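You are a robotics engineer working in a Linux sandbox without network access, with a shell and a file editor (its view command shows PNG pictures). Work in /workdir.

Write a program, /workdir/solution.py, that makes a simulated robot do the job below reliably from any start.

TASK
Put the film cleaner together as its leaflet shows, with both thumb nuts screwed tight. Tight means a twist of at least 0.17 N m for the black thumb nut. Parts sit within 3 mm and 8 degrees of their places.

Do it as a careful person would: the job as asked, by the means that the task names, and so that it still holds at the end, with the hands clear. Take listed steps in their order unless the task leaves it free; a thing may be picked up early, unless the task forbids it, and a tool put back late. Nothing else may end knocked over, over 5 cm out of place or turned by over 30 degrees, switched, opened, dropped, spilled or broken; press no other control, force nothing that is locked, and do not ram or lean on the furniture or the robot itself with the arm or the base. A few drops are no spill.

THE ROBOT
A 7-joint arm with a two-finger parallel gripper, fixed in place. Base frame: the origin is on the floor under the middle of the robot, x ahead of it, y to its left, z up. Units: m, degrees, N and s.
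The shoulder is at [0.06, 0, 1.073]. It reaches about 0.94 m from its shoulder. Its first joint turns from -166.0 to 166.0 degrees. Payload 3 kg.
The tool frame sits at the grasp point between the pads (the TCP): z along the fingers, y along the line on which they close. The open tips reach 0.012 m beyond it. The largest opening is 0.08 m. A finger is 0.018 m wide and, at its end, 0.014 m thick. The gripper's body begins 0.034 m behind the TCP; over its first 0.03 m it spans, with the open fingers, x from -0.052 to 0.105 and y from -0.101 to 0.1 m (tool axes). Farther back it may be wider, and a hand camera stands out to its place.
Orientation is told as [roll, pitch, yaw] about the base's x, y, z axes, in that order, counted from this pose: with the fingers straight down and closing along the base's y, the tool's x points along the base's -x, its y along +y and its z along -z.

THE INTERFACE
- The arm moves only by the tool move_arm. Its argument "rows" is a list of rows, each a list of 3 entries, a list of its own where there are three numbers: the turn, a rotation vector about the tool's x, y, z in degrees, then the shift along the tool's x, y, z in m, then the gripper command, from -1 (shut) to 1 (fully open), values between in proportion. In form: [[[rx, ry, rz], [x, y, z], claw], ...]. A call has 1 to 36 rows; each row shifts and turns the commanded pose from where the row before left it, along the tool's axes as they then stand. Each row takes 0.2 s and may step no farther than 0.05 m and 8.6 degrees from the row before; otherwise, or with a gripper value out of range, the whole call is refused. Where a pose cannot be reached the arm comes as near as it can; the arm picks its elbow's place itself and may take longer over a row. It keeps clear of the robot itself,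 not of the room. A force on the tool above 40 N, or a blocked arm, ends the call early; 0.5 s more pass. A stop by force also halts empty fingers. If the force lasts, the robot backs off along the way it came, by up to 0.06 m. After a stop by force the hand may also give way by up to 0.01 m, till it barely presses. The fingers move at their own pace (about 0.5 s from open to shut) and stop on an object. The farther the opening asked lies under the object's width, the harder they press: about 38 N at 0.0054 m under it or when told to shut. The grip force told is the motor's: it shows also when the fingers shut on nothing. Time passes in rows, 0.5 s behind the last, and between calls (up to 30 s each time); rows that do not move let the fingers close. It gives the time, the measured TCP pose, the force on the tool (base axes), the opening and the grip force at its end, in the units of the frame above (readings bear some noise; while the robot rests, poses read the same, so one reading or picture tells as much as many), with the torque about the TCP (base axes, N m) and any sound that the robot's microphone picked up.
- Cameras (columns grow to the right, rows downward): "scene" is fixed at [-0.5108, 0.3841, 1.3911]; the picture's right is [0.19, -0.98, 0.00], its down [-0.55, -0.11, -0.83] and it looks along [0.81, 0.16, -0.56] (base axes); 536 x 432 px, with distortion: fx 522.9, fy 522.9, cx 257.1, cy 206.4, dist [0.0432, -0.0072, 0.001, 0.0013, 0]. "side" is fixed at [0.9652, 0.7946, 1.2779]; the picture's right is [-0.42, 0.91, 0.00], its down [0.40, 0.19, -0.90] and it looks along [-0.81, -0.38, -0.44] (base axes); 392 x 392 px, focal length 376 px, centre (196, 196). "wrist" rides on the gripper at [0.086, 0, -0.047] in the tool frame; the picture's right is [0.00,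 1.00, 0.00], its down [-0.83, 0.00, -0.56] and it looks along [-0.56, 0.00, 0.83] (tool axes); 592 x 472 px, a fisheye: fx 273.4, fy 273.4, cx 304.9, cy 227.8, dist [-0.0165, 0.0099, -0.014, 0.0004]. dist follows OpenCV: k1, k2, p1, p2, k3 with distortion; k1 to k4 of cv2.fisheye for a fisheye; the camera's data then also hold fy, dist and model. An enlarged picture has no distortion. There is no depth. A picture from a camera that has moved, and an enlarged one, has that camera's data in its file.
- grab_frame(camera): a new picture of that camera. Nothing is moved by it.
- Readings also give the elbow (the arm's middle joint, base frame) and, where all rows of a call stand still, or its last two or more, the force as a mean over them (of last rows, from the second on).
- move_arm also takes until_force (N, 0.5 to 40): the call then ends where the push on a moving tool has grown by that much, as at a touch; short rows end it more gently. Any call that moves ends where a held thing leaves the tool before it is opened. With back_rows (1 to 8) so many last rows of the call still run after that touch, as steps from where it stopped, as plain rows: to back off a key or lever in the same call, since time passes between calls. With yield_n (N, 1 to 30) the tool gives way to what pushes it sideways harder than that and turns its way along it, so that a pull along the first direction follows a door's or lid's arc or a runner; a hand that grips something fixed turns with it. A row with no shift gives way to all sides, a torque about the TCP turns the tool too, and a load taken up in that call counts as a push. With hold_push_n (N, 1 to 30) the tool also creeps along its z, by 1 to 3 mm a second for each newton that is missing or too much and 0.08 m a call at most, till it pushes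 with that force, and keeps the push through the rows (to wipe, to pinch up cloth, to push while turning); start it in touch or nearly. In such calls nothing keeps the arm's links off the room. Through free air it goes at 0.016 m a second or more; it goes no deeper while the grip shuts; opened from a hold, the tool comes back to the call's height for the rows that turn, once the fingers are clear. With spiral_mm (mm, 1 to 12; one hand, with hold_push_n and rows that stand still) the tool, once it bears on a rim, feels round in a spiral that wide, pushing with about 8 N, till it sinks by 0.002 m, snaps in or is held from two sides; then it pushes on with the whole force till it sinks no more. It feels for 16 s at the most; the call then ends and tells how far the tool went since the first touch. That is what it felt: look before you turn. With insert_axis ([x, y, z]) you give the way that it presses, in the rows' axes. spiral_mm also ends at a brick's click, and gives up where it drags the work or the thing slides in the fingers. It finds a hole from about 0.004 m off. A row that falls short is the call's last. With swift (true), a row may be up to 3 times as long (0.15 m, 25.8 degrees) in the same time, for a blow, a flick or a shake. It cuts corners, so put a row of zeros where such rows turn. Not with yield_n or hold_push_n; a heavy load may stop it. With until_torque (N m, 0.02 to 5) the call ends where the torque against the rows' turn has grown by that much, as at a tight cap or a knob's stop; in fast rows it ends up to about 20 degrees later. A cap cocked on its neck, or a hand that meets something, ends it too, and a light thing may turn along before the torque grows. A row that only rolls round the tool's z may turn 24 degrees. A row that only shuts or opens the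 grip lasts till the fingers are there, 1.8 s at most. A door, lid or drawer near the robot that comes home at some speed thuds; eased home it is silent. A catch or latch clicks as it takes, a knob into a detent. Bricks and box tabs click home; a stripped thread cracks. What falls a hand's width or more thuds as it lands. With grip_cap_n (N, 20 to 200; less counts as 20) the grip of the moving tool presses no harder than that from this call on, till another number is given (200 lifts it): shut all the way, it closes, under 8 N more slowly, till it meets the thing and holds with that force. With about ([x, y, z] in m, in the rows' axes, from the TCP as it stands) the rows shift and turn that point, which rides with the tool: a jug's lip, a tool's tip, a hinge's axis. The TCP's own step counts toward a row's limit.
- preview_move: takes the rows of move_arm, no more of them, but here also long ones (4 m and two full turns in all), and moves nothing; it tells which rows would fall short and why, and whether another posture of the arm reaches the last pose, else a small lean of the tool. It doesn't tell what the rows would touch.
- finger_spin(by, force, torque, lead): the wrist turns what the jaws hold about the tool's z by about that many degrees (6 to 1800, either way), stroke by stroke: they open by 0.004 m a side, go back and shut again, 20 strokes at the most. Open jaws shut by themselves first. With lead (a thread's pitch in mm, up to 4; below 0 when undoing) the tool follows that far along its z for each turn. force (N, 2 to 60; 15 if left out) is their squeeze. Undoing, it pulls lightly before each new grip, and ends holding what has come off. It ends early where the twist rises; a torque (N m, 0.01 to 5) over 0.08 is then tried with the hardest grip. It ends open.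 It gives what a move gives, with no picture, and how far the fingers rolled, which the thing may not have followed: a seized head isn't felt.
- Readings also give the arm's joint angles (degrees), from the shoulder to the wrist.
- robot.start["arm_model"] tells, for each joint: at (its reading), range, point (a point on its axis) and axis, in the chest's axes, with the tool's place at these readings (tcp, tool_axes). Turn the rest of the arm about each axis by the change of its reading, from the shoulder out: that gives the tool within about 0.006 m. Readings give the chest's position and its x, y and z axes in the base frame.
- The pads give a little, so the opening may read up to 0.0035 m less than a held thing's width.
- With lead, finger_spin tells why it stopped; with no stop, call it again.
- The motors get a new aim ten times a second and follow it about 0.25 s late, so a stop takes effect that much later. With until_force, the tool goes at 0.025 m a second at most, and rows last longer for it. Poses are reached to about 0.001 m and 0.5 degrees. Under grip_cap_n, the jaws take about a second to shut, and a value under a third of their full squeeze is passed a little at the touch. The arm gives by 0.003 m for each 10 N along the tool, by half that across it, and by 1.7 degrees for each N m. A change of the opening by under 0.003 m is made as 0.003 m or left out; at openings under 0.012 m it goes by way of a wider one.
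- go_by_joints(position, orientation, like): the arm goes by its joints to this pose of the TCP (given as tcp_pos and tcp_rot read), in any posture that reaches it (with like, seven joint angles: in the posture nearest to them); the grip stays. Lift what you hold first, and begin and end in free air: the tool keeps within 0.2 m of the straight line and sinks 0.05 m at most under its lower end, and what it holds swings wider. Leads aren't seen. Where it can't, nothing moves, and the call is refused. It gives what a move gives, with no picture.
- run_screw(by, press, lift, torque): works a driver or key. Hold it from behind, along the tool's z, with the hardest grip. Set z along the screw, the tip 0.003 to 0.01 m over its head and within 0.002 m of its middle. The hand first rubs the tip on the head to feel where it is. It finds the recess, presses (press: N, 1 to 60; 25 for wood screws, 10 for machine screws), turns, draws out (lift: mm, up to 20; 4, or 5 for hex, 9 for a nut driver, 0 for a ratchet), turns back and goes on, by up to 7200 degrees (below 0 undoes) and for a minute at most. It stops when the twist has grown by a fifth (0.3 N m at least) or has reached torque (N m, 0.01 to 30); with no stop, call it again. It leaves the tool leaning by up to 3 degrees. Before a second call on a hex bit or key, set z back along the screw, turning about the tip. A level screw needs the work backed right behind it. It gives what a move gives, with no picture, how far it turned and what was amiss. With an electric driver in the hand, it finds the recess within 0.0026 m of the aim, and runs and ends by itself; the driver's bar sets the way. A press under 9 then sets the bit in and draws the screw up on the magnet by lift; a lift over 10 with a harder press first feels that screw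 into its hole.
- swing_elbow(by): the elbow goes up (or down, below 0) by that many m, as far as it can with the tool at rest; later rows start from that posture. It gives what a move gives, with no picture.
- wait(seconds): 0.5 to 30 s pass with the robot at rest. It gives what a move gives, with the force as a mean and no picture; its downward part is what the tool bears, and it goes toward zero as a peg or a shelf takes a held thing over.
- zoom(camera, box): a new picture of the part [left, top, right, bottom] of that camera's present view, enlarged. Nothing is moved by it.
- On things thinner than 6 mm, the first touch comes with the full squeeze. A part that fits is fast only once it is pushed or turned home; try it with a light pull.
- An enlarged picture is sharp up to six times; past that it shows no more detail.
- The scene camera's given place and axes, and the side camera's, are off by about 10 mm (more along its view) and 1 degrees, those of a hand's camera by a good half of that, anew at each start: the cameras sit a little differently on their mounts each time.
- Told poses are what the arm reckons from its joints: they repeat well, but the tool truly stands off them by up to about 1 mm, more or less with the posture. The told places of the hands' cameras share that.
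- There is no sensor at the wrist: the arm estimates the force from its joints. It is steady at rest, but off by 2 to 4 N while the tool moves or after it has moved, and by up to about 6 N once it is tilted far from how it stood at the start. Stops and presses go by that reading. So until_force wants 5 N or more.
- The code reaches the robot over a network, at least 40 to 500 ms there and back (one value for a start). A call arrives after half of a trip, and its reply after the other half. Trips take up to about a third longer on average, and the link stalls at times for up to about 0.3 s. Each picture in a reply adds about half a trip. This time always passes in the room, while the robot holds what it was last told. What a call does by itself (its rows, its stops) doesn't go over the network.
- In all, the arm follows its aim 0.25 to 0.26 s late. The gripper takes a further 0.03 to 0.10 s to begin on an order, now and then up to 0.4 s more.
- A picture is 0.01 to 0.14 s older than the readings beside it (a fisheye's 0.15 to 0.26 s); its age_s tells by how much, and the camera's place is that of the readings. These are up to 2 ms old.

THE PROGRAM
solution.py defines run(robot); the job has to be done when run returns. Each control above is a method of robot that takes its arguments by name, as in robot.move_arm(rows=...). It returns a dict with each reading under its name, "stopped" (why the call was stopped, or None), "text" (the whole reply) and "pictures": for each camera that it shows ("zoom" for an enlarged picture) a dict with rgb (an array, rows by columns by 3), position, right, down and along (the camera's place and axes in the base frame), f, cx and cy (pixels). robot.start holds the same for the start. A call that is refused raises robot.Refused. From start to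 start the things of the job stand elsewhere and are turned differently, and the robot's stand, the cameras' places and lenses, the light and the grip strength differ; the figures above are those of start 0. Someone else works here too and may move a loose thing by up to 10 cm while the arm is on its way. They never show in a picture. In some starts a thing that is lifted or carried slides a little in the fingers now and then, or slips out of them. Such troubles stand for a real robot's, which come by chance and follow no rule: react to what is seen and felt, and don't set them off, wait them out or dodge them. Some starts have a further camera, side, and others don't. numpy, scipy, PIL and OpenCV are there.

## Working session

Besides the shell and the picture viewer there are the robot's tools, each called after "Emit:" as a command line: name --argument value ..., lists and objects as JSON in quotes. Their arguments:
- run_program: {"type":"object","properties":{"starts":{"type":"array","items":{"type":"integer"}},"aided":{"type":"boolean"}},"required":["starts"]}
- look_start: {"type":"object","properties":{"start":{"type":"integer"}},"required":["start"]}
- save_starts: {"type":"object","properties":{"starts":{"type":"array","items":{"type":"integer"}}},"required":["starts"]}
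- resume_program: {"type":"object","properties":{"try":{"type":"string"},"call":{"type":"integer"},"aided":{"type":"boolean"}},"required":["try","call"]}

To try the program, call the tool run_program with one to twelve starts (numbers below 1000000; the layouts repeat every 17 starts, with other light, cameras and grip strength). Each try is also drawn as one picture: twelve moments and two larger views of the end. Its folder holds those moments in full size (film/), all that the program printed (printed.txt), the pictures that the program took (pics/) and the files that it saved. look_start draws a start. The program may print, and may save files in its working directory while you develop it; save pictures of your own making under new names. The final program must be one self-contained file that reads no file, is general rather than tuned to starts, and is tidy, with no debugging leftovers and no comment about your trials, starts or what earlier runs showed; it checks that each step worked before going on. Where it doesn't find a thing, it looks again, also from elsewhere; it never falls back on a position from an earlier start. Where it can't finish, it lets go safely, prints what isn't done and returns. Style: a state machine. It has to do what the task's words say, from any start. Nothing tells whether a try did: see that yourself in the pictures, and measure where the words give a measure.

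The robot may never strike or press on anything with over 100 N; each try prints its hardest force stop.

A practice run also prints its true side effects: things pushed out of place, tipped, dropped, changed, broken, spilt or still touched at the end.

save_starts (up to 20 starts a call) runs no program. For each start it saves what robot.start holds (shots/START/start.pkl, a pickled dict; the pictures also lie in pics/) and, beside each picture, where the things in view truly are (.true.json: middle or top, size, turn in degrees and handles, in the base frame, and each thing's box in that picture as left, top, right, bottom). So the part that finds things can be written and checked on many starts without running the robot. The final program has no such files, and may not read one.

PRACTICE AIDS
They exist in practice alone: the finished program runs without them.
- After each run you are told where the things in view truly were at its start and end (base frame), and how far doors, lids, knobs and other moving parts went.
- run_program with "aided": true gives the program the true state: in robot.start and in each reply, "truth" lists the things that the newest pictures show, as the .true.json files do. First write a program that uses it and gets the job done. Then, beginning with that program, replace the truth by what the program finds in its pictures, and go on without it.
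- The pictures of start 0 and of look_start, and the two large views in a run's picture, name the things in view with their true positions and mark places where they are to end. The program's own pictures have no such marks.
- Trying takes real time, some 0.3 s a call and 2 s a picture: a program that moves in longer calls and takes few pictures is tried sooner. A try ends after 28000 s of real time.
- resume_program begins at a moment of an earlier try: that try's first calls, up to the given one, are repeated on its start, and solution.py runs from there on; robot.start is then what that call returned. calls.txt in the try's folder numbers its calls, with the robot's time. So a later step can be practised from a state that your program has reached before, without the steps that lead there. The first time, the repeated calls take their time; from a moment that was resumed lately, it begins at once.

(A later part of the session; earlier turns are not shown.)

View /workdir/pics/a.png

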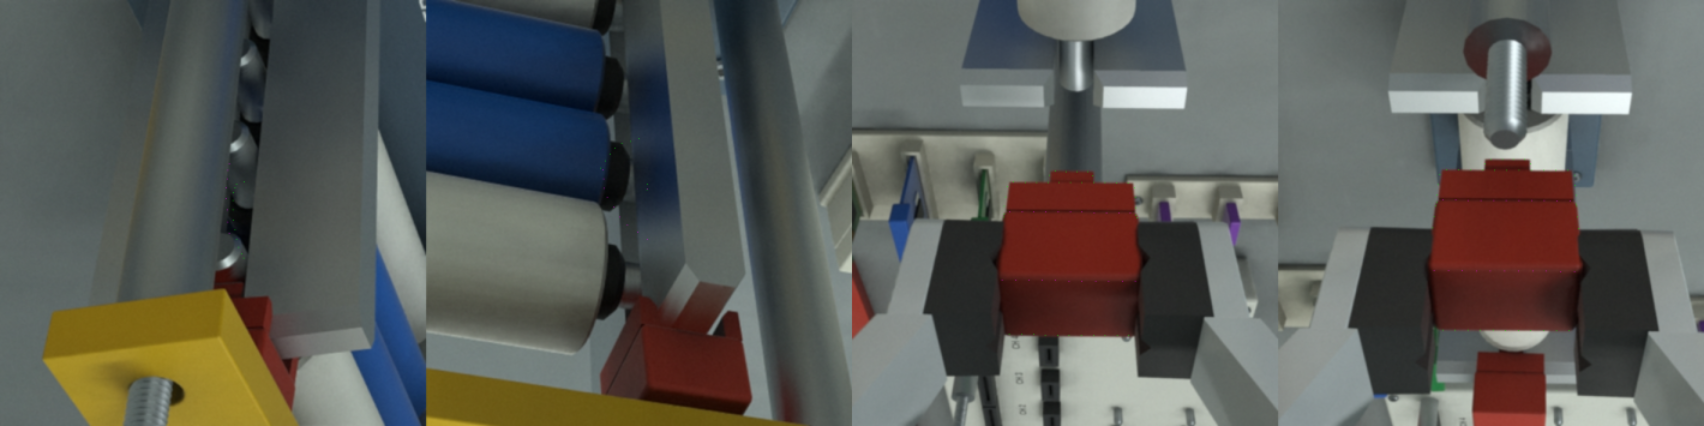

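```bash
cd /workdir; wc -l src/*
```

```text
  211 src/a_geom.py
  179 src/b_models.py
  142 src/c_view.py
  105 src/d0_fit.py
  273 src/d1_find.py
  144 src/e_arm.py
  288 src/f_plan.py
  468 src/g_job.py
 1810 total
```

```bash
cd /workdir; cat src/a_geom.py src/b_models.py
```

```text
"""Assembles the film cleaner: four rolls, two pressure blocks, the bridge and two thumb nuts.

Everything is found with the cameras. Shapes are matched to picture edges, grasps are planned
against a model of the hand and the bench, and a state machine checks every step.
Lengths are in metres, angles in degrees, poses are 4 x 4 matrices.
"""
import contextlib
import enum
import functools
import itertools
from collections import namedtuple

import cv2
import numpy as np
from scipy.spatial import ConvexHull, cKDTree
from scipy.spatial.transform import Rotation

X, Y, Z = np.eye(3)
FINGERS_DOWN = np.diag([-1.0, 1.0, -1.0, 1.0])


# ---------------------------------------------------------------- poses

def shift(x=0.0, y=0.0, z=0.0):
    pose = np.eye(4)
    pose[:3, 3] = x, y, z
    return pose


def turn(axis, degrees):
    pose = np.eye(4)
    pose[:3, :3] = cv2.Rodrigues(np.radians(degrees) * np.asarray(axis, float))[0]
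    return pose


def twist(six):
    """The pose of a shift and a rotation vector (radians)."""
    pose = shift(*six[:3])
    pose[:3, :3] = cv2.Rodrigues(np.asarray(six[3:], float))[0]
    return pose


def inverse(pose):
    back = np.eye(4)
    back[:3, :3] = pose[:3, :3].T
    back[:3, 3] = -pose[:3, :3].T @ pose[:3, 3]
    return back


def apply(pose, points):
    return np.asarray(points, float) @ pose[:3, :3].T + pose[:3, 3]


def unit(vectors):
    vectors = np.asarray(vectors, float)
    return vectors / (np.linalg.norm(vectors, axis=-1, keepdims=True) + 1e-12)


def rotation_between(a, b):
    """The rotation vector (degrees, in a's axes) that turns pose a into pose b."""
    return np.degrees(Rotation.from_matrix(a[:3, :3].T @ b[:3, :3]).as_rotvec())


def angle_between(a, b):
    return float(np.degrees(np.arccos(np.clip((np.sum(a[:3, :3] * b[:3, :3]) - 1) / 2, -1, 1))))


def distance(a, b):
    return float(np.linalg.norm(a[:3, 3] - b[:3, 3]))


def slant(direction):
    """How far a direction is from straight up."""
    return float(np.degrees(np.arccos(np.clip(direction[2], -1, 1))))


def heading(vector):
    return float(np.degrees(np.arctan2(vector[1], vector[0])))


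def wrapped(degrees, period=360.0):
    return (degrees + period / 2) % period - period / 2


def upright(position, yaw):
    return shift(*position) @ turn(Z, yaw)


def downward(position, yaw):
    return upright(position, yaw) @ FINGERS_DOWN


# ---------------------------------------------------------------- shapes

class Solid:
    """A convex body. A hollow one marks a hole's mouth; a steel one lacks its part's colour."""

    def __init__(self, corners, drawn=True, hollow=False, steel=False):
        self.corners = np.asarray(corners, float)
        self.drawn, self.hollow, self.steel = drawn, hollow, steel
        hull = ConvexHull(self.corners)
        _, first, face = np.unique(hull.equations.round(5) + 0.0, axis=0,
                                   return_index=True, return_inverse=True)
        self.planes = hull.equations[first]
        self.triangles = self.corners[hull.simplices]
        self.edges = []
        for i, neighbours in enumerate(hull.neighbors):
            for k, j in enumerate(neighbours):
                a, b = self.planes[face[i]], self.planes[face[j]]
                if i < j and a[:3] @ b[:3] < 0.9999:
                    self.edges.append((*np.delete(self.triangles[i], k, axis=0), a, b))


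def corners(xs, ys, zs):
    return list(itertools.product(xs, ys, zs))


def grid(xs, ys, step, zs):
    return np.stack(np.meshgrid(np.arange(*xs, step), np.arange(*ys, step), zs), -1).reshape(-1, 3)


def both(half):
    return -half, half


def box(xs, ys, zs, drawn=True):
    return Solid(corners(xs, ys, zs), drawn)


def ring(radius, height, sides, centre=(0.0, 0.0)):
    angles = np.arange(sides) * 2 * np.pi / sides
    return np.c_[centre[0] + radius * np.cos(angles), centre[1] + radius * np.sin(angles),
                 np.full(sides, height)]


def post(profile, centre=(0.0, 0.0), sides=24, **looks):
    """A round body about z from (radius, height) pairs."""
    return Solid(np.vstack([ring(r, z, sides, centre) for r, z in profile]), **looks)


def mouth(radius, height, centre=(0.0, 0.0), **looks):
    return post([(radius, height - 1e-4), (radius, height + 1e-4)], centre, 16, hollow=True, **looks)


def rod(profile, sides, steel=False):
    """A round body about x from (radius, x) pairs."""
    return Solid(np.vstack([ring(r, x, sides) for r, x in profile])[:, [2, 0, 1]], steel=steel)


class Shape:
    """Several solids, with points along their edges and all over their skin."""

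    def __init__(self, solids, spacing=0.002):
        self.solids, self.spacing = solids, spacing
        self.corners = np.vstack([s.corners for s in solids])
        self.low, self.high = self.corners.min(axis=0), self.corners.max(axis=0)
        self.planes = np.vstack([s.planes for s in solids])
        self.first_plane = np.cumsum([0] + [len(s.planes) for s in solids[:-1]])
        rows = []
        for solid in solids:
            for a, b, left, right in solid.edges if solid.drawn else []:
                count = max(1, round(np.linalg.norm(b - a) / spacing))
                rows += [np.r_[a + (b - a) * (k + 0.5) / count, unit(b - a), left, right,
                               -1 if solid.hollow else 1, solid.steel] for k in range(count)]
        rows = np.reshape(rows, (-1, 16))
        self.points, self.tangents, self.left, self.right, self.sense, self.steel = np.split(
            rows, [3, 6, 10, 14, 15], axis=1)
        self.sharp = np.sum(self.left[:, :3] * self.right[:, :3], axis=1) < 0.84

    def hull(self):
        return self.corners[ConvexHull(self.corners).vertices]

    def skin(self):
        points = []
        for a, b, c in np.vstack([s.triangles for s in self.solids]):
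            n = int(np.linalg.norm([b - a, c - a, c - b], axis=1).max() / self.spacing) + 1
            i, j = np.triu_indices(n + 1)
            points.append(a + np.outer(i / n, b - a) + np.outer(1 - j / n, c - a))
        points = np.vstack(points)
        return points[np.unique(np.round(points / (2 * self.spacing)), axis=0, return_index=True)[1]]

    def hides(self, eye, points, swell=-0.0002):
        """Which points the shape hides from the eye (all in the shape's frame)."""
        rays = points - eye + 1e-12
        near, far = (self.low - swell - eye) / rays, (self.high + swell - eye) / rays
        hit = np.minimum(near, far).max(axis=1, initial=0.0) < np.maximum(near, far).min(axis=1, initial=1.0)
        if hit.any():
            slope = rays[hit] @ self.planes[:, :3].T
            slope[np.abs(slope) < 1e-12] = 1e-12
            crossing = (swell - self.planes[:, :3] @ eye - self.planes[:, 3]) / slope
            enter = np.maximum.reduceat(np.where(slope < 0, crossing, 0.0), self.first_plane, axis=1)
            leave = np.minimum.reduceat(np.where(slope > 0, crossing, 1.0), self.first_plane, axis=1)
            hit[hit] = np.any(np.maximum(enter, 0.0) < np.minimum(leave, 1.0), axis=1)
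        return hit

    def depth(self, points):
        """How far the points lie outside the shape (a lower bound; below zero inside)."""
        heights = points @ self.planes[:, :3].T + self.planes[:, 3]
        return np.maximum.reduceat(heights, self.first_plane, axis=1).min(axis=1)

    def outline(self, eye):
        """Edge points seen from the eye, their tangents, outward normals on the rim, and which are steel."""
        left = self.left[:, :3] @ eye + self.left[:, 3] > 0
        right = self.right[:, :3] @ eye + self.right[:, 3] > 0
        rim = left ^ right
        seen = np.flatnonzero(rim | (self.sharp & left))
        seen = seen[~self.hides(eye, self.points[seen])]
        outward = unit(self.left[seen, :3] + self.right[seen, :3]) * (rim[:, None] * self.sense)[seen]
        return self.points[seen], self.tangents[seen], outward, self.steel[seen, 0] > 0


# ---------------------------------------------------------------- the kit, the bench and the hand

BENCH_HEIGHT = 0.74
STUD_X, STUD_TOP, PILLAR_TOP = 0.088, 0.148, 0.130
UPRIGHT_X, UPRIGHT_TOP, SLOT_FLOOR, BASE_TOP = 0.062, 0.1155, 0.027, 0.010
PAD_MIDDLE = 0.0027


def frame_shape():
    """The frame, from the bench top under its middle; x runs from upright to upright."""
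    solids = [box(both(0.104), both(0.0376), (0.0, BASE_TOP))]
    for end in (-1, 1):
        xs = (end * 0.057, end * 0.067)
        for side in (-1, 1):
            stem = corners(xs, (side * 0.00435, side * 0.024), (BASE_TOP, 0.1125))
            tip = corners((end * 0.059, end * 0.065), (side * 0.00635, side * 0.024), [UPRIGHT_TOP])
            solids.append(Solid(stem + tip))
        centre = (end * STUD_X, 0.0)
        solids += [box(xs, both(0.005), (BASE_TOP, SLOT_FLOOR), drawn=False),
                   post([(0.007, BASE_TOP), (0.007, PILLAR_TOP)], centre),
                   post([(0.003, PILLAR_TOP), (0.003, STUD_TOP - 0.002), (0.002, STUD_TOP)], centre, 16)]
    return Shape(solids)


def roll_shape(radius):
    solids = [rod([(r, end * x) for r, x in ((radius, 0.0492), (radius - 0.0008, 0.050)) for end in (-1, 1)], 28)]
    for end in (-1, 1):
        collar, shaft = ((0.006, 0.050), (0.006, 0.0548), (0.0048, 0.056)), ((0.004, 0.056), (0.004, 0.0712), (0.0032, 0.072))
        solids += [rod([(r, end * x) for r, x in profile], 14, steel=True) for profile in (collar, shaft)]
    return Shape(solids)


@functools.cache
def hand_shape(gap, margin=0.0, camera=True):
    """The gripper with its camera, in the tool frame; all but the fingers swell by the margin."""
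    housing = [(0.072, -0.058), (0.090, -0.045), (0.108, -0.064), (0.089, -0.080)]
    boom = [(0.025, -0.099), (0.025, -0.087), (0.082, -0.074), (0.078, -0.062)]
    bodies = [corners(both(0.019), both(0.096), [-0.034]) + corners(both(0.021), both(0.101), [-0.044])
              + corners(both(0.024), (-0.098, 0.103), [-0.104]) + corners(both(0.008), [0.103], [-0.126])
              + corners(both(0.032), both(0.025), (-0.088, -0.100)),
              [*ring(0.046, -0.104, 12), *ring(0.046, -0.190, 12)] + corners(both(0.040), [-0.089], (-0.108, -0.150)),
              corners((-0.052, -0.025), both(0.018), (-0.043, -0.080)),
              [(x, y, z) for x, z in housing for y in both(0.013)],
              [(x, y, z) for x, z in boom for y in both(0.006)]]
    swell = np.array(corners(*[both(margin)] * 3))
    solids = [Solid((np.array(body)[:, None] + swell).reshape(-1, 3), drawn=False)
              for body in (bodies if camera else bodies[:1])]
    for side in (-1, 1):
        def across(*ys):
            return [side * (gap / 2 + y) for y in ys]
        pad = (corners(both(0.009), across(0.0, 0.0145), (-0.0065, 0.009))
               + corners(both(0.0065), across(0.0, 0.0145), [0.0115]))
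        shank = (corners(both(0.009), across(0.008, 0.016), [-0.0065])
                 + corners(both(0.0105), across(0.010, 0.027), (-0.024, -0.036)))
        solids += [Solid(pad, drawn=False), Solid(shank, drawn=False)]
    return Shape(solids)


FRAME = frame_shape()

# Ends of some edges on the finger at +y, with y counted from its pad's face.
FINGER_EDGES = np.array([[(8.90, 9.35, 8.56), (8.87, 9.44, -6.50)], [(10.4, 7.99, -6.39), (-6.86, 8.03, -6.31)],
                         [(6.31, 2.00, 11.09), (6.36, 9.05, 11.16)], [(8.88, 14.27, 8.35), (9.11, 14.26, -6.93)],
                         [(8.85, 16.11, -6.81), (11.16, 25.1, -23.71)], [(-8.77, 1.0, -5.81), (-8.83, 7.71, -5.95)]]) / 1000

# What is screwed to the bench beside the frame, in the frame's axes: tray, plate, racks.
FITTINGS = Shape([box((0.143, 0.277), (-0.077, 0.108), (0.0, 0.004)),
                  box((0.143, 0.152), (-0.077, 0.108), (0.0, 0.024)),
                  box((0.268, 0.277), (-0.077, 0.108), (0.0, 0.024)),
                  box((0.310, 0.350), (0.010, 0.100), (0.0, 0.004)),
                  box((-0.257, -0.190), (-0.007, 0.168), (0.0, 0.050)),
                  box((-0.252, -0.221), (-0.165, -0.025), (0.0, 0.026))], 0.003)
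BENCH_FRONT, CRATES_X = -0.215, 0.58

# The room that the other work on the bench takes up, in the frame's axes.
NEIGHBOURS = Shape([box((-0.45, -0.27), (-0.17, 0.19), (0.0, 0.06)),
                    Solid(corners((-0.55, -0.20), (0.20, 0.39), [0.0]) + corners((-0.55, -0.20), [0.39], [0.265]))], 0.006)

# The leaflet on its stand, from the middle of its lower edge.
LEAFLET_SLOPE = np.array([0.0, 0.190, 0.265])
LEAFLET = Shape([Solid(corners(both(0.210), (0.0, 0.193), [0.0])
                       + corners(both(0.210), LEAFLET_SLOPE[1:2], LEAFLET_SLOPE[2:]))], 0.004)

# A way to pinch a part: the axis along which the jaws close, and the pads' middle on the part.
Pinch = namedtuple("Pinch", "axis width spot cost")
# A way for a part to lie on the bench: how it is turned, a rank that grows with the work of getting
# it the right way up, how far off it may be set down (degrees), and the yaws that look different.
Rest = namedtuple("Rest", "pose rank slack yaws")
HALF_ROUND, ALL_ROUND = range(0, 180, 12), range(0, 360, 12)


class Kind:
    """One sort of part. The core is a cloud of points within its coloured body."""

    def __init__(self, name, colour, count, shape, pinches, rests, symmetries):
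        self.name, self.colour, self.count, self.shape = name, colour, count, shape
        self.pinches, self.rests, self.symmetries = pinches, rests, symmetries
        body = Shape(shape.solids[:1], 0.003)
        middle, half = (body.high + body.low) / 2, (body.high - body.low) / 2
        self.core = middle + (body.skin - middle) * (1 - 0.0025 / half)


def roll_kind(colour, radius):
    places = [(along, 2 * radius) for along in (0.0, 0.012, 0.021, 0.032, 0.043)] + [(0.066, 0.008)]
    pinches = [Pinch(turn(X, lean)[:3, 1], width, along * X + turn(X, lean)[:3, 2] * high,
                     0.02 * abs(lean) + 700 * along ** 2 + 200 * high)
               for lean in (0, -5, 5, -10, 10, -14, 14) for reach, width in places
               for along in {reach, -reach} for high in (0.0, 0.003, 0.0055)]
    symmetries = [turn(Z, yaw) @ turn(X, lean) for yaw in (0, 180) for lean in range(-60, 61, 5)]
    return Kind(f"{colour} roll", colour, 2, roll_shape(radius), pinches,
                [Rest(np.eye(4), 0, 30, HALF_ROUND)], symmetries)


def small_pinches(shape, yaws, flats, heights):
    """Pinches all round a small part; square ones on its flats are much preferred."""
    pinches = []
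    for yaw, lean in itertools.product(yaws, (0, -7, 7, -14, 14)):
        forward, axis, _ = (turn(Z, yaw) @ turn(X, lean))[:3, :3].T
        askew = 1.0 * (yaw % flats != 0) + 0.12 * abs(lean)
        spots = itertools.product([0.0], heights[:2]) if askew else \
            itertools.product((0.0, -0.005, 0.005, -0.009, 0.009), heights)
        pinches += [Pinch(axis, np.ptp(shape.corners @ axis), aside * forward + high * Z,
                          askew + 150 * abs(aside) + 100 * abs(high - heights[0])) for aside, high in spots]
    return pinches


def block_kind():
    shape = Shape([box(both(0.0085), both(0.011), (0.0, 0.012)),
                   box((0.0055, 0.0085), both(0.011), (-0.006, 0.0)),
                   box((-0.0085, -0.0055), both(0.011), (-0.006, 0.0)),
                   box(both(0.004), both(0.004), (-0.012, 0.0))])
    pinches = small_pinches(shape, range(0, 180, 15), 90, (0.010, 0.013, 0.006, 0.0))
    rests = [Rest(np.eye(4), 0, 0, HALF_ROUND), Rest(turn(X, 180), 3, None, HALF_ROUND)]
    for sign, yaws in ((1, ALL_ROUND), (-1, ())):
        rests += [Rest(turn(Y, sign * 90), 1, 20, yaws), Rest(turn(X, sign * 40.6), 1, 0, yaws),
                  Rest(turn(X, sign * 90), 2, 20, yaws)]
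    return Kind("pressure block", "red", 2, shape, pinches, rests, [turn(Z, 0), turn(Z, 180)])


def bridge_kind():
    shape = Shape([box(both(0.099), both(0.013), both(0.004))]
                  + [mouth(0.0035, z, (x, 0.0)) for x in both(STUD_X) for z in both(0.004)])
    places = [along for reach in (0.015, 0.03, 0.05, 0.07, 0.091) for along in both(reach)]
    pinches = [Pinch(Y, 0.026, np.array([along, 0.0, high]), 400 * along ** 2 + 200 * (high - 0.006))
               for along in places for high in (0.006, 0.008)]
    pinches += [Pinch(turn(X, lean)[:3, 2], 0.008, np.array([along, aside, 0.0]), 1 + 400 * along ** 2)
                for along in places for aside in both(0.007) for lean in (0, -10, 10)]
    return Kind("bridge", "yellow", 1, shape, pinches, [Rest(np.eye(4), 0, 68, HALF_ROUND)],
                [turn(Z, 0), turn(Z, 180)])


def nut_kind():
    shape = Shape([post([(0.012, -0.0025), (0.012, 0.0075)], sides=12),
                   post([(0.007, -0.0075), (0.007, -0.0025)], sides=12)]
                  + [mouth(0.0033, z, steel=True) for z in both(0.0075)])
    pinches = small_pinches(shape, range(15, 180, 30), 15, (0.006, 0.009, 0.002, -0.003))
    rests = [Rest(np.eye(4), 0, 20, (0, 10, 20)), Rest(turn(X, 180), 3, None, (0, 10, 20))]
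    for yaw in range(15, 360, 30):
        yaws = ALL_ROUND if yaw == 15 else ()
        rests += [Rest(turn(X, 90) @ turn(Z, yaw), 2, 9, yaws), Rest(turn(X, 46) @ turn(Z, yaw), 1, None, yaws)]
    return Kind("thumb nut", "black", 2, shape, pinches, rests,
                [turn(Z, yaw) for yaw in range(0, 360, 30)])


WHITE_ROLL, BLUE_ROLL = roll_kind("white", 0.013), roll_kind("blue", 0.011)
BLOCK, BRIDGE, NUT = block_kind(), bridge_kind(), nut_kind()
ROLLS, SMALL = (BLUE_ROLL, WHITE_ROLL), (BLOCK, NUT)
KINDS = (*ROLLS, BRIDGE, *SMALL)

Part = namedtuple("Part", "kind pose")

# The leaflet's steps: each part with its place on the frame.
STEPS = [Part(WHITE_ROLL, shift(z=0.031)), Part(BLUE_ROLL, shift(z=0.055)),
         Part(BLUE_ROLL, shift(z=0.077)), Part(WHITE_ROLL, shift(z=0.101)),
         Part(BLOCK, shift(-UPRIGHT_X, 0.0, 0.117)), Part(BLOCK, shift(UPRIGHT_X, 0.0, 0.117)),
         Part(BRIDGE, shift(z=PILLAR_TOP + 0.004)),
         Part(NUT, shift(-STUD_X, 0.0, 0.1455)), Part(NUT, shift(STUD_X, 0.0, 0.1455))]
```

```bash
cd /workdir; cat src/c_view.py src/d0_fit.py
```

```text
# ---------------------------------------------------------------- pictures

def ramp(values, start, end):
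    return np.clip((values - start) / (end - start), 0, 1)


def band(values, a, b, c, d):
    return np.minimum(ramp(values, a, b), ramp(values, d, c))


def told_pose(picture):
    pose = shift(*picture["position"])
    pose[:3, :3] = Rotation.from_matrix(np.c_[picture["right"], picture["down"], picture["along"]]).as_matrix()
    return pose


class View:
    """One picture. For the hand's camera, the carrier is the tool's pose when it was taken."""

    def __init__(self, picture, camera=None, gap=0.0):
        self.f, self.centre = picture["f"], np.array([picture["cx"], picture["cy"]]) - 0.5
        self.lens, self.dist = picture.get("model"), picture.get("dist")
        self.camera, self.gap = camera, gap
        self.carrier = told_pose(picture) @ inverse(camera.told_mount if camera else np.eye(4))
        self.rgb = cv2.GaussianBlur(picture["rgb"].astype(np.float32), (0, 0), 0.8)
        self.size = np.array(self.rgb.shape[1::-1])
        self.members, self.edge_maps = {}, {}

    @property
    def pose(self):
        return self.carrier @ self.camera.mount if self.camera else self.carrier

    @property
    def eye(self):
        return self.pose[:3, 3]

    def pixels(self, local):
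        """Where points given in the camera's axes appear."""
        x, y, z = np.moveaxis(local, -1, 0)
        if self.lens == "fisheye":
            radius = np.hypot(x, y) + 1e-12
            angle = np.arctan2(radius, z)
            scale = angle * np.polyval([*self.dist[::-1], 1], angle ** 2) / radius
            scale = np.where(angle < 1.02, scale, 1e3)
            return np.stack([x * scale, y * scale], -1) * self.f + self.centre
        x, y = x / np.maximum(z, 1e-6), y / np.maximum(z, 1e-6)
        if self.lens is not None:
            k1, k2, p1, p2, k3 = self.dist
            r2 = np.minimum(x * x + y * y, 1.0)
            scale = np.polyval([k3, k2, k1, 1], r2)
            x, y = (x * scale + 2 * p1 * x * y + p2 * (r2 + 2 * x * x),
                    y * scale + 2 * p2 * x * y + p1 * (r2 + 2 * y * y))
        return np.clip(np.stack([x, y], -1) * self.f + self.centre, -1e4, 1e4)

    def project(self, points):
        return self.pixels(apply(inverse(self.pose), points))

    def covers(self, pixels, margin=2):
        return np.all((pixels > margin) & (pixels < self.size - 1 - margin), axis=-1)

    def sample(self, image, pixels):
        """Values of an image at a table of pixels."""
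        return cv2.remap(image, pixels.astype(np.float32), None, cv2.INTER_LINEAR,
                         borderMode=cv2.BORDER_REPLICATE)

    def lookup(self, image, pixels):
        """Values of an image at a list of pixels."""
        columns, rows = np.moveaxis(np.clip(np.round(pixels), 0, self.size - 1).astype(int), -1, 0)
        return image[rows, columns]

    def tones(self):
        """Each pixel's tint and lightness, as logarithms over those of the bare bench."""
        log = np.log(self.rgb + 8)
        light = log.mean(axis=2)
        tint = log - light[..., None]
        if self.camera is None or self.camera.bench is None:
            grey = (np.abs(tint).max(axis=2) < 0.2) & (self.rgb.min(axis=2) > 30)
            return tint - np.median(tint[grey], axis=0), light - np.median(light[grey])
        tint -= self.camera.bench_tint
        pixels = self.project(self.camera.bench)
        pixels = pixels[self.covers(pixels) & (np.abs(self.lookup(tint, pixels)).max(axis=1) < 0.03)]
        if len(pixels) < 30:
            return tint, light - np.median(light)
        across, down = np.moveaxis(np.indices(self.size).T - self.centre, -1, 0) / self.f
        basis = np.stack([np.ones_like(down), across, down, across ** 2 + down ** 2], -1)
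        terms, levels = self.lookup(basis, pixels), self.lookup(light, pixels)
        shading = np.array([np.median(levels), 0.0, 0.0, 0.0])
        for width in (0.3, 0.15, 0.1):
            weighted = terms.T / (1 + ((levels - terms @ shading) / width) ** 2) ** 2 / len(levels)
            shading = np.linalg.solve(weighted @ terms + np.diag([0, 0.005, 0.005, 0.005]), weighted @ levels)
        return tint, light - (basis @ shading).astype(np.float32)

    def member(self, colour):
        """How well each pixel fits a colour, from 0 to 1. Close-ups allow for shade and sheen."""
        if colour not in self.members:
            tint, light = self.tones
            red, green, blue = np.moveaxis(tint, -1, 0)
            warmth = cv2.GaussianBlur(red - blue, (0, 0), 1.0)
            ease = float(self.lens is None)
            self.members[colour] = {
                "blue": lambda: ramp(blue - red + 0.3 * ease, 0.5 - 0.1 * ease, 0.8),
                "red": lambda: ramp(red - green + 0.2 * ease, 0.35, 0.7) * ramp(green - blue, 0.7, 0.45),
                "yellow": lambda: ramp(green - blue + 0.2 * ease, 0.35, 0.75) * ramp(red - green, 0.55, 0.4),
                "white": lambda: band(warmth, *[0.03, 0.055, 0.09, 0.115] + ease * np.array([-0.015, -0.01, 0.015, 0.05]))
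                * ramp(light + 0.3 * ease, -0.35, -0.05),
                "black": lambda: ramp(light - 0.3 * ease, -0.25, -0.7) * band(warmth, -0.18, -0.1, 0.1, 0.18),
                "paper": lambda: ramp(warmth, 0.02, 0.05) * ramp(light, 0.0, 0.2),
                "slate": lambda: band(blue - red, 0.1, 0.25, 0.6, 0.85) * band(green - red, 0.03, 0.1, 0.4, 0.6),
            }[colour]().astype(np.float32)
        return self.members[colour]

    def edges(self, radius):
        """For each of eight directions, how clear and how near (in pixels) a sharp edge is."""
        if radius not in self.edge_maps:
            level = cv2.GaussianBlur(self.rgb.mean(axis=2), (0, 0), 2) + 30
            down, right = np.gradient(self.rgb, axis=(0, 1))
            slopes = [np.linalg.norm(right * np.float32(np.cos(angle)) + down * np.float32(np.sin(angle)), axis=2) / level
                      for angle in np.arange(8) * np.pi / 8]
            disc = cv2.getStructuringElement(cv2.MORPH_ELLIPSE, (2 * radius + 1,) * 2)
            clear = [ramp(slopes[k] - 1.5 * slopes[k - 4], 0.015, 0.07) for k in range(8)]
            self.edge_maps[radius] = np.array([cv2.GaussianBlur(cv2.dilate(image, disc), (0, 0), radius) for image in clear])
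        return self.edge_maps[radius]


class Sight:
    """Where a picture would be taken from."""

    def __init__(self, tool, mount, gap):
        self.carrier, self.eye, self.gap = tool, apply(tool, mount[:3, 3]), gap


def hider(things):
    """A test for which points the hand, or one of these things, hides in a view."""
    def hidden(view, points):
        blocked = np.zeros(len(points), bool)
        hand = [(hand_shape(round(view.gap, 3), 0.001, camera=False), view.carrier)]
        for shape, pose in hand + things:
            back = inverse(pose)
            blocked |= shape.hides(apply(back, view.eye), apply(back, points))
        return blocked
    return hidden

# ---------------------------------------------------------------- matching shapes to edges

class Trace:
    """The edge points of a shape as they should appear in one view."""

    def __init__(self, view, shape, in_camera, hidden=None):
        self.view = view
        points, tangents, outward, steel = shape.outline(inverse(in_camera)[:3, 3])
        local = apply(in_camera, points)
        keep = view.covers(view.pixels(local), 4) & (local[:, 2] > 0.01)
        if hidden is not None and keep.any():
            keep[keep] = ~hidden(view, apply(view.pose, local[keep]))
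        self.points, local = points[keep], local[keep]
        self.pixels = view.pixels(local)
        along = view.pixels(apply(in_camera, self.points + 1e-3 * tangents[keep])) - self.pixels
        out = view.pixels(apply(in_camera, self.points + 1e-3 * outward[keep])) - self.pixels
        self.along = unit(along)
        self.normals = self.along[:, ::-1] * [1, -1]
        self.normals *= np.where(np.sum(out * self.normals, axis=1) < 0, -1, 1)[:, None]
        self.rim, self.steel = outward[keep].any(axis=1), steel[keep]
        self.scale = view.f / np.linalg.norm(local, axis=1)
        self.length = np.minimum(np.linalg.norm(along, axis=1) * 1e3 / self.scale, 1.0)

    def profile(self, image, offsets):
        """The image across each edge point, at these offsets in pixels."""
        across = self.pixels[:, None] + offsets[..., None] * self.normals[:, None]
        return sum(self.view.sample(image, across + k * self.along[:, None]) for k in (-1, 0, 1)) / 3

    def search(self, reach, colour=None):
        """The offset to the likeliest edge within reach, and how clear that edge is (0 to 1)."""
        span = np.maximum(reach * self.scale, 2.0)
        steps = np.linspace(-1.4, 1.4, 29)
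        offsets = span[:, None] * steps
        half = np.maximum(0.1 * span, 0.7)[:, None]
        step = self.profile(self.view.rgb, offsets + half) - self.profile(self.view.rgb, offsets - half)
        level = self.profile(self.view.rgb, offsets).mean(axis=(1, 2))[:, None] + 30
        strength = np.linalg.norm(step, axis=2) / level
        if colour is not None and self.view.lens is not None:
            member = self.view.member(colour)
            inside = self.profile(member, offsets - half - 1)
            drop = inside - self.profile(member, offsets + half + 1)
            fitting = np.where(self.rim[:, None], np.clip(2 * drop, 0.05, 1), 0.5 * inside)
            strength *= np.where(self.steel[:, None], 0.25, fitting)
        middle = strength[:, 1:-1]
        peak = (middle >= strength[:, :-2]) & (middle >= strength[:, 2:])
        best = np.argmax(np.sqrt(middle) * peak * np.exp(-steps[1:-1] ** 2), axis=1) + 1
        rows = np.arange(len(best))
        before, top, after = (strength[rows, best + k] for k in (-1, 0, 1))
        fine = np.clip(0.5 * (before - after) / np.minimum(before - 2 * top + after, -1e-9), -1, 1)
        clear = np.clip((top - 0.02) / 0.08, 0, 1) * peak[rows, best - 1]
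        return span * (steps[best] + 0.1 * fine), clear, span


def fit(sightings, spread, reaches, hidden=None, colour=None):
    """Finds the small changes that bring shapes onto the edges in their pictures.

    A sighting is (view, shape, place), where place(changes) is the shape's pose in the camera.
    The spread tells how large each change may be expected to be. Sheen and blur may swell or shrink
    a coloured rim a little. Also returns which share of that rim lies on an edge (of the whole
    outline, if no colour is given), and which share of the rest.
    """
    changes = np.zeros(len(spread))
    spread = np.r_[spread, 1e-9 if colour is None else 0.0003]
    for reach in reaches:
        terms = []
        for view, shape, place in sightings:
            trace = Trace(view, shape, place(changes), hidden)
            if len(trace.points) < 5:
                continue
            offset, clear, span = trace.search(reach, colour)
            slopes = [np.sum((view.pixels(apply(place(changes + 1e-5 * e), trace.points))
                              - trace.pixels) * trace.normals, axis=1) / 1e-5 / span
                      for e in np.eye(len(changes))]
            main = (trace.rim & ~trace.steel) | (colour is None)
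            terms.append(np.column_stack([offset / span, clear, trace.length, main, *slopes, main * trace.scale / span]))
        if not terms:
            return changes, 0.0, 0.0
        offset, clear, length, main, *slopes = np.vstack(terms).T
        slopes, step = np.array(slopes), np.zeros(len(spread))
        for width in (1.0, 0.6, 0.4, 0.3):
            weighted = slopes * clear * length / (1 + ((offset - step @ slopes) / width) ** 2) ** 2
            step = np.linalg.solve(weighted @ slopes.T + np.diag(spread ** -2.0),
                                   weighted @ offset - np.r_[changes, 0.0] / spread ** 2)
        changes = changes + step[:-1]
    matched = clear * (np.abs(offset - step @ slopes) < 0.75)
    return changes, *(matched @ share / (share.sum() + 1e-9) for share in (length * main, length * (1 - main)))


def scan(views, shape, pose, hidden, shifts):
    """For each shift of a shape, the share of its outline that then lies near edges."""
    total, length = np.zeros(len(shifts)), 1e-9
    for view in views:
        trace = Trace(view, shape, inverse(view.pose) @ pose, hidden)
        if len(trace.points) < 5:
            continue
        some = slice(None, None, len(trace.points) // 120 + 1)
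        pixels = trace.pixels[some, None]
        slopes = (view.project(apply(pose, trace.points[some])[:, None] + 1e-3 * np.eye(3)) - pixels) * 1e3
        spots = np.clip(pixels + 0.5 + shifts @ slopes, 0, view.size - 1).astype(int)
        directions = np.round(np.arctan2(*trace.normals[some, ::-1].T) * 8 / np.pi).astype(int) % 8
        edges = view.edges(max(1, round(0.0006 * view.f / np.linalg.norm(pose[:3, 3] - view.eye))))
        total += trace.length[some] @ edges[directions[:, None], spots[..., 1], spots[..., 0]] * some.step
        length += trace.length.sum()
    return total / length
```

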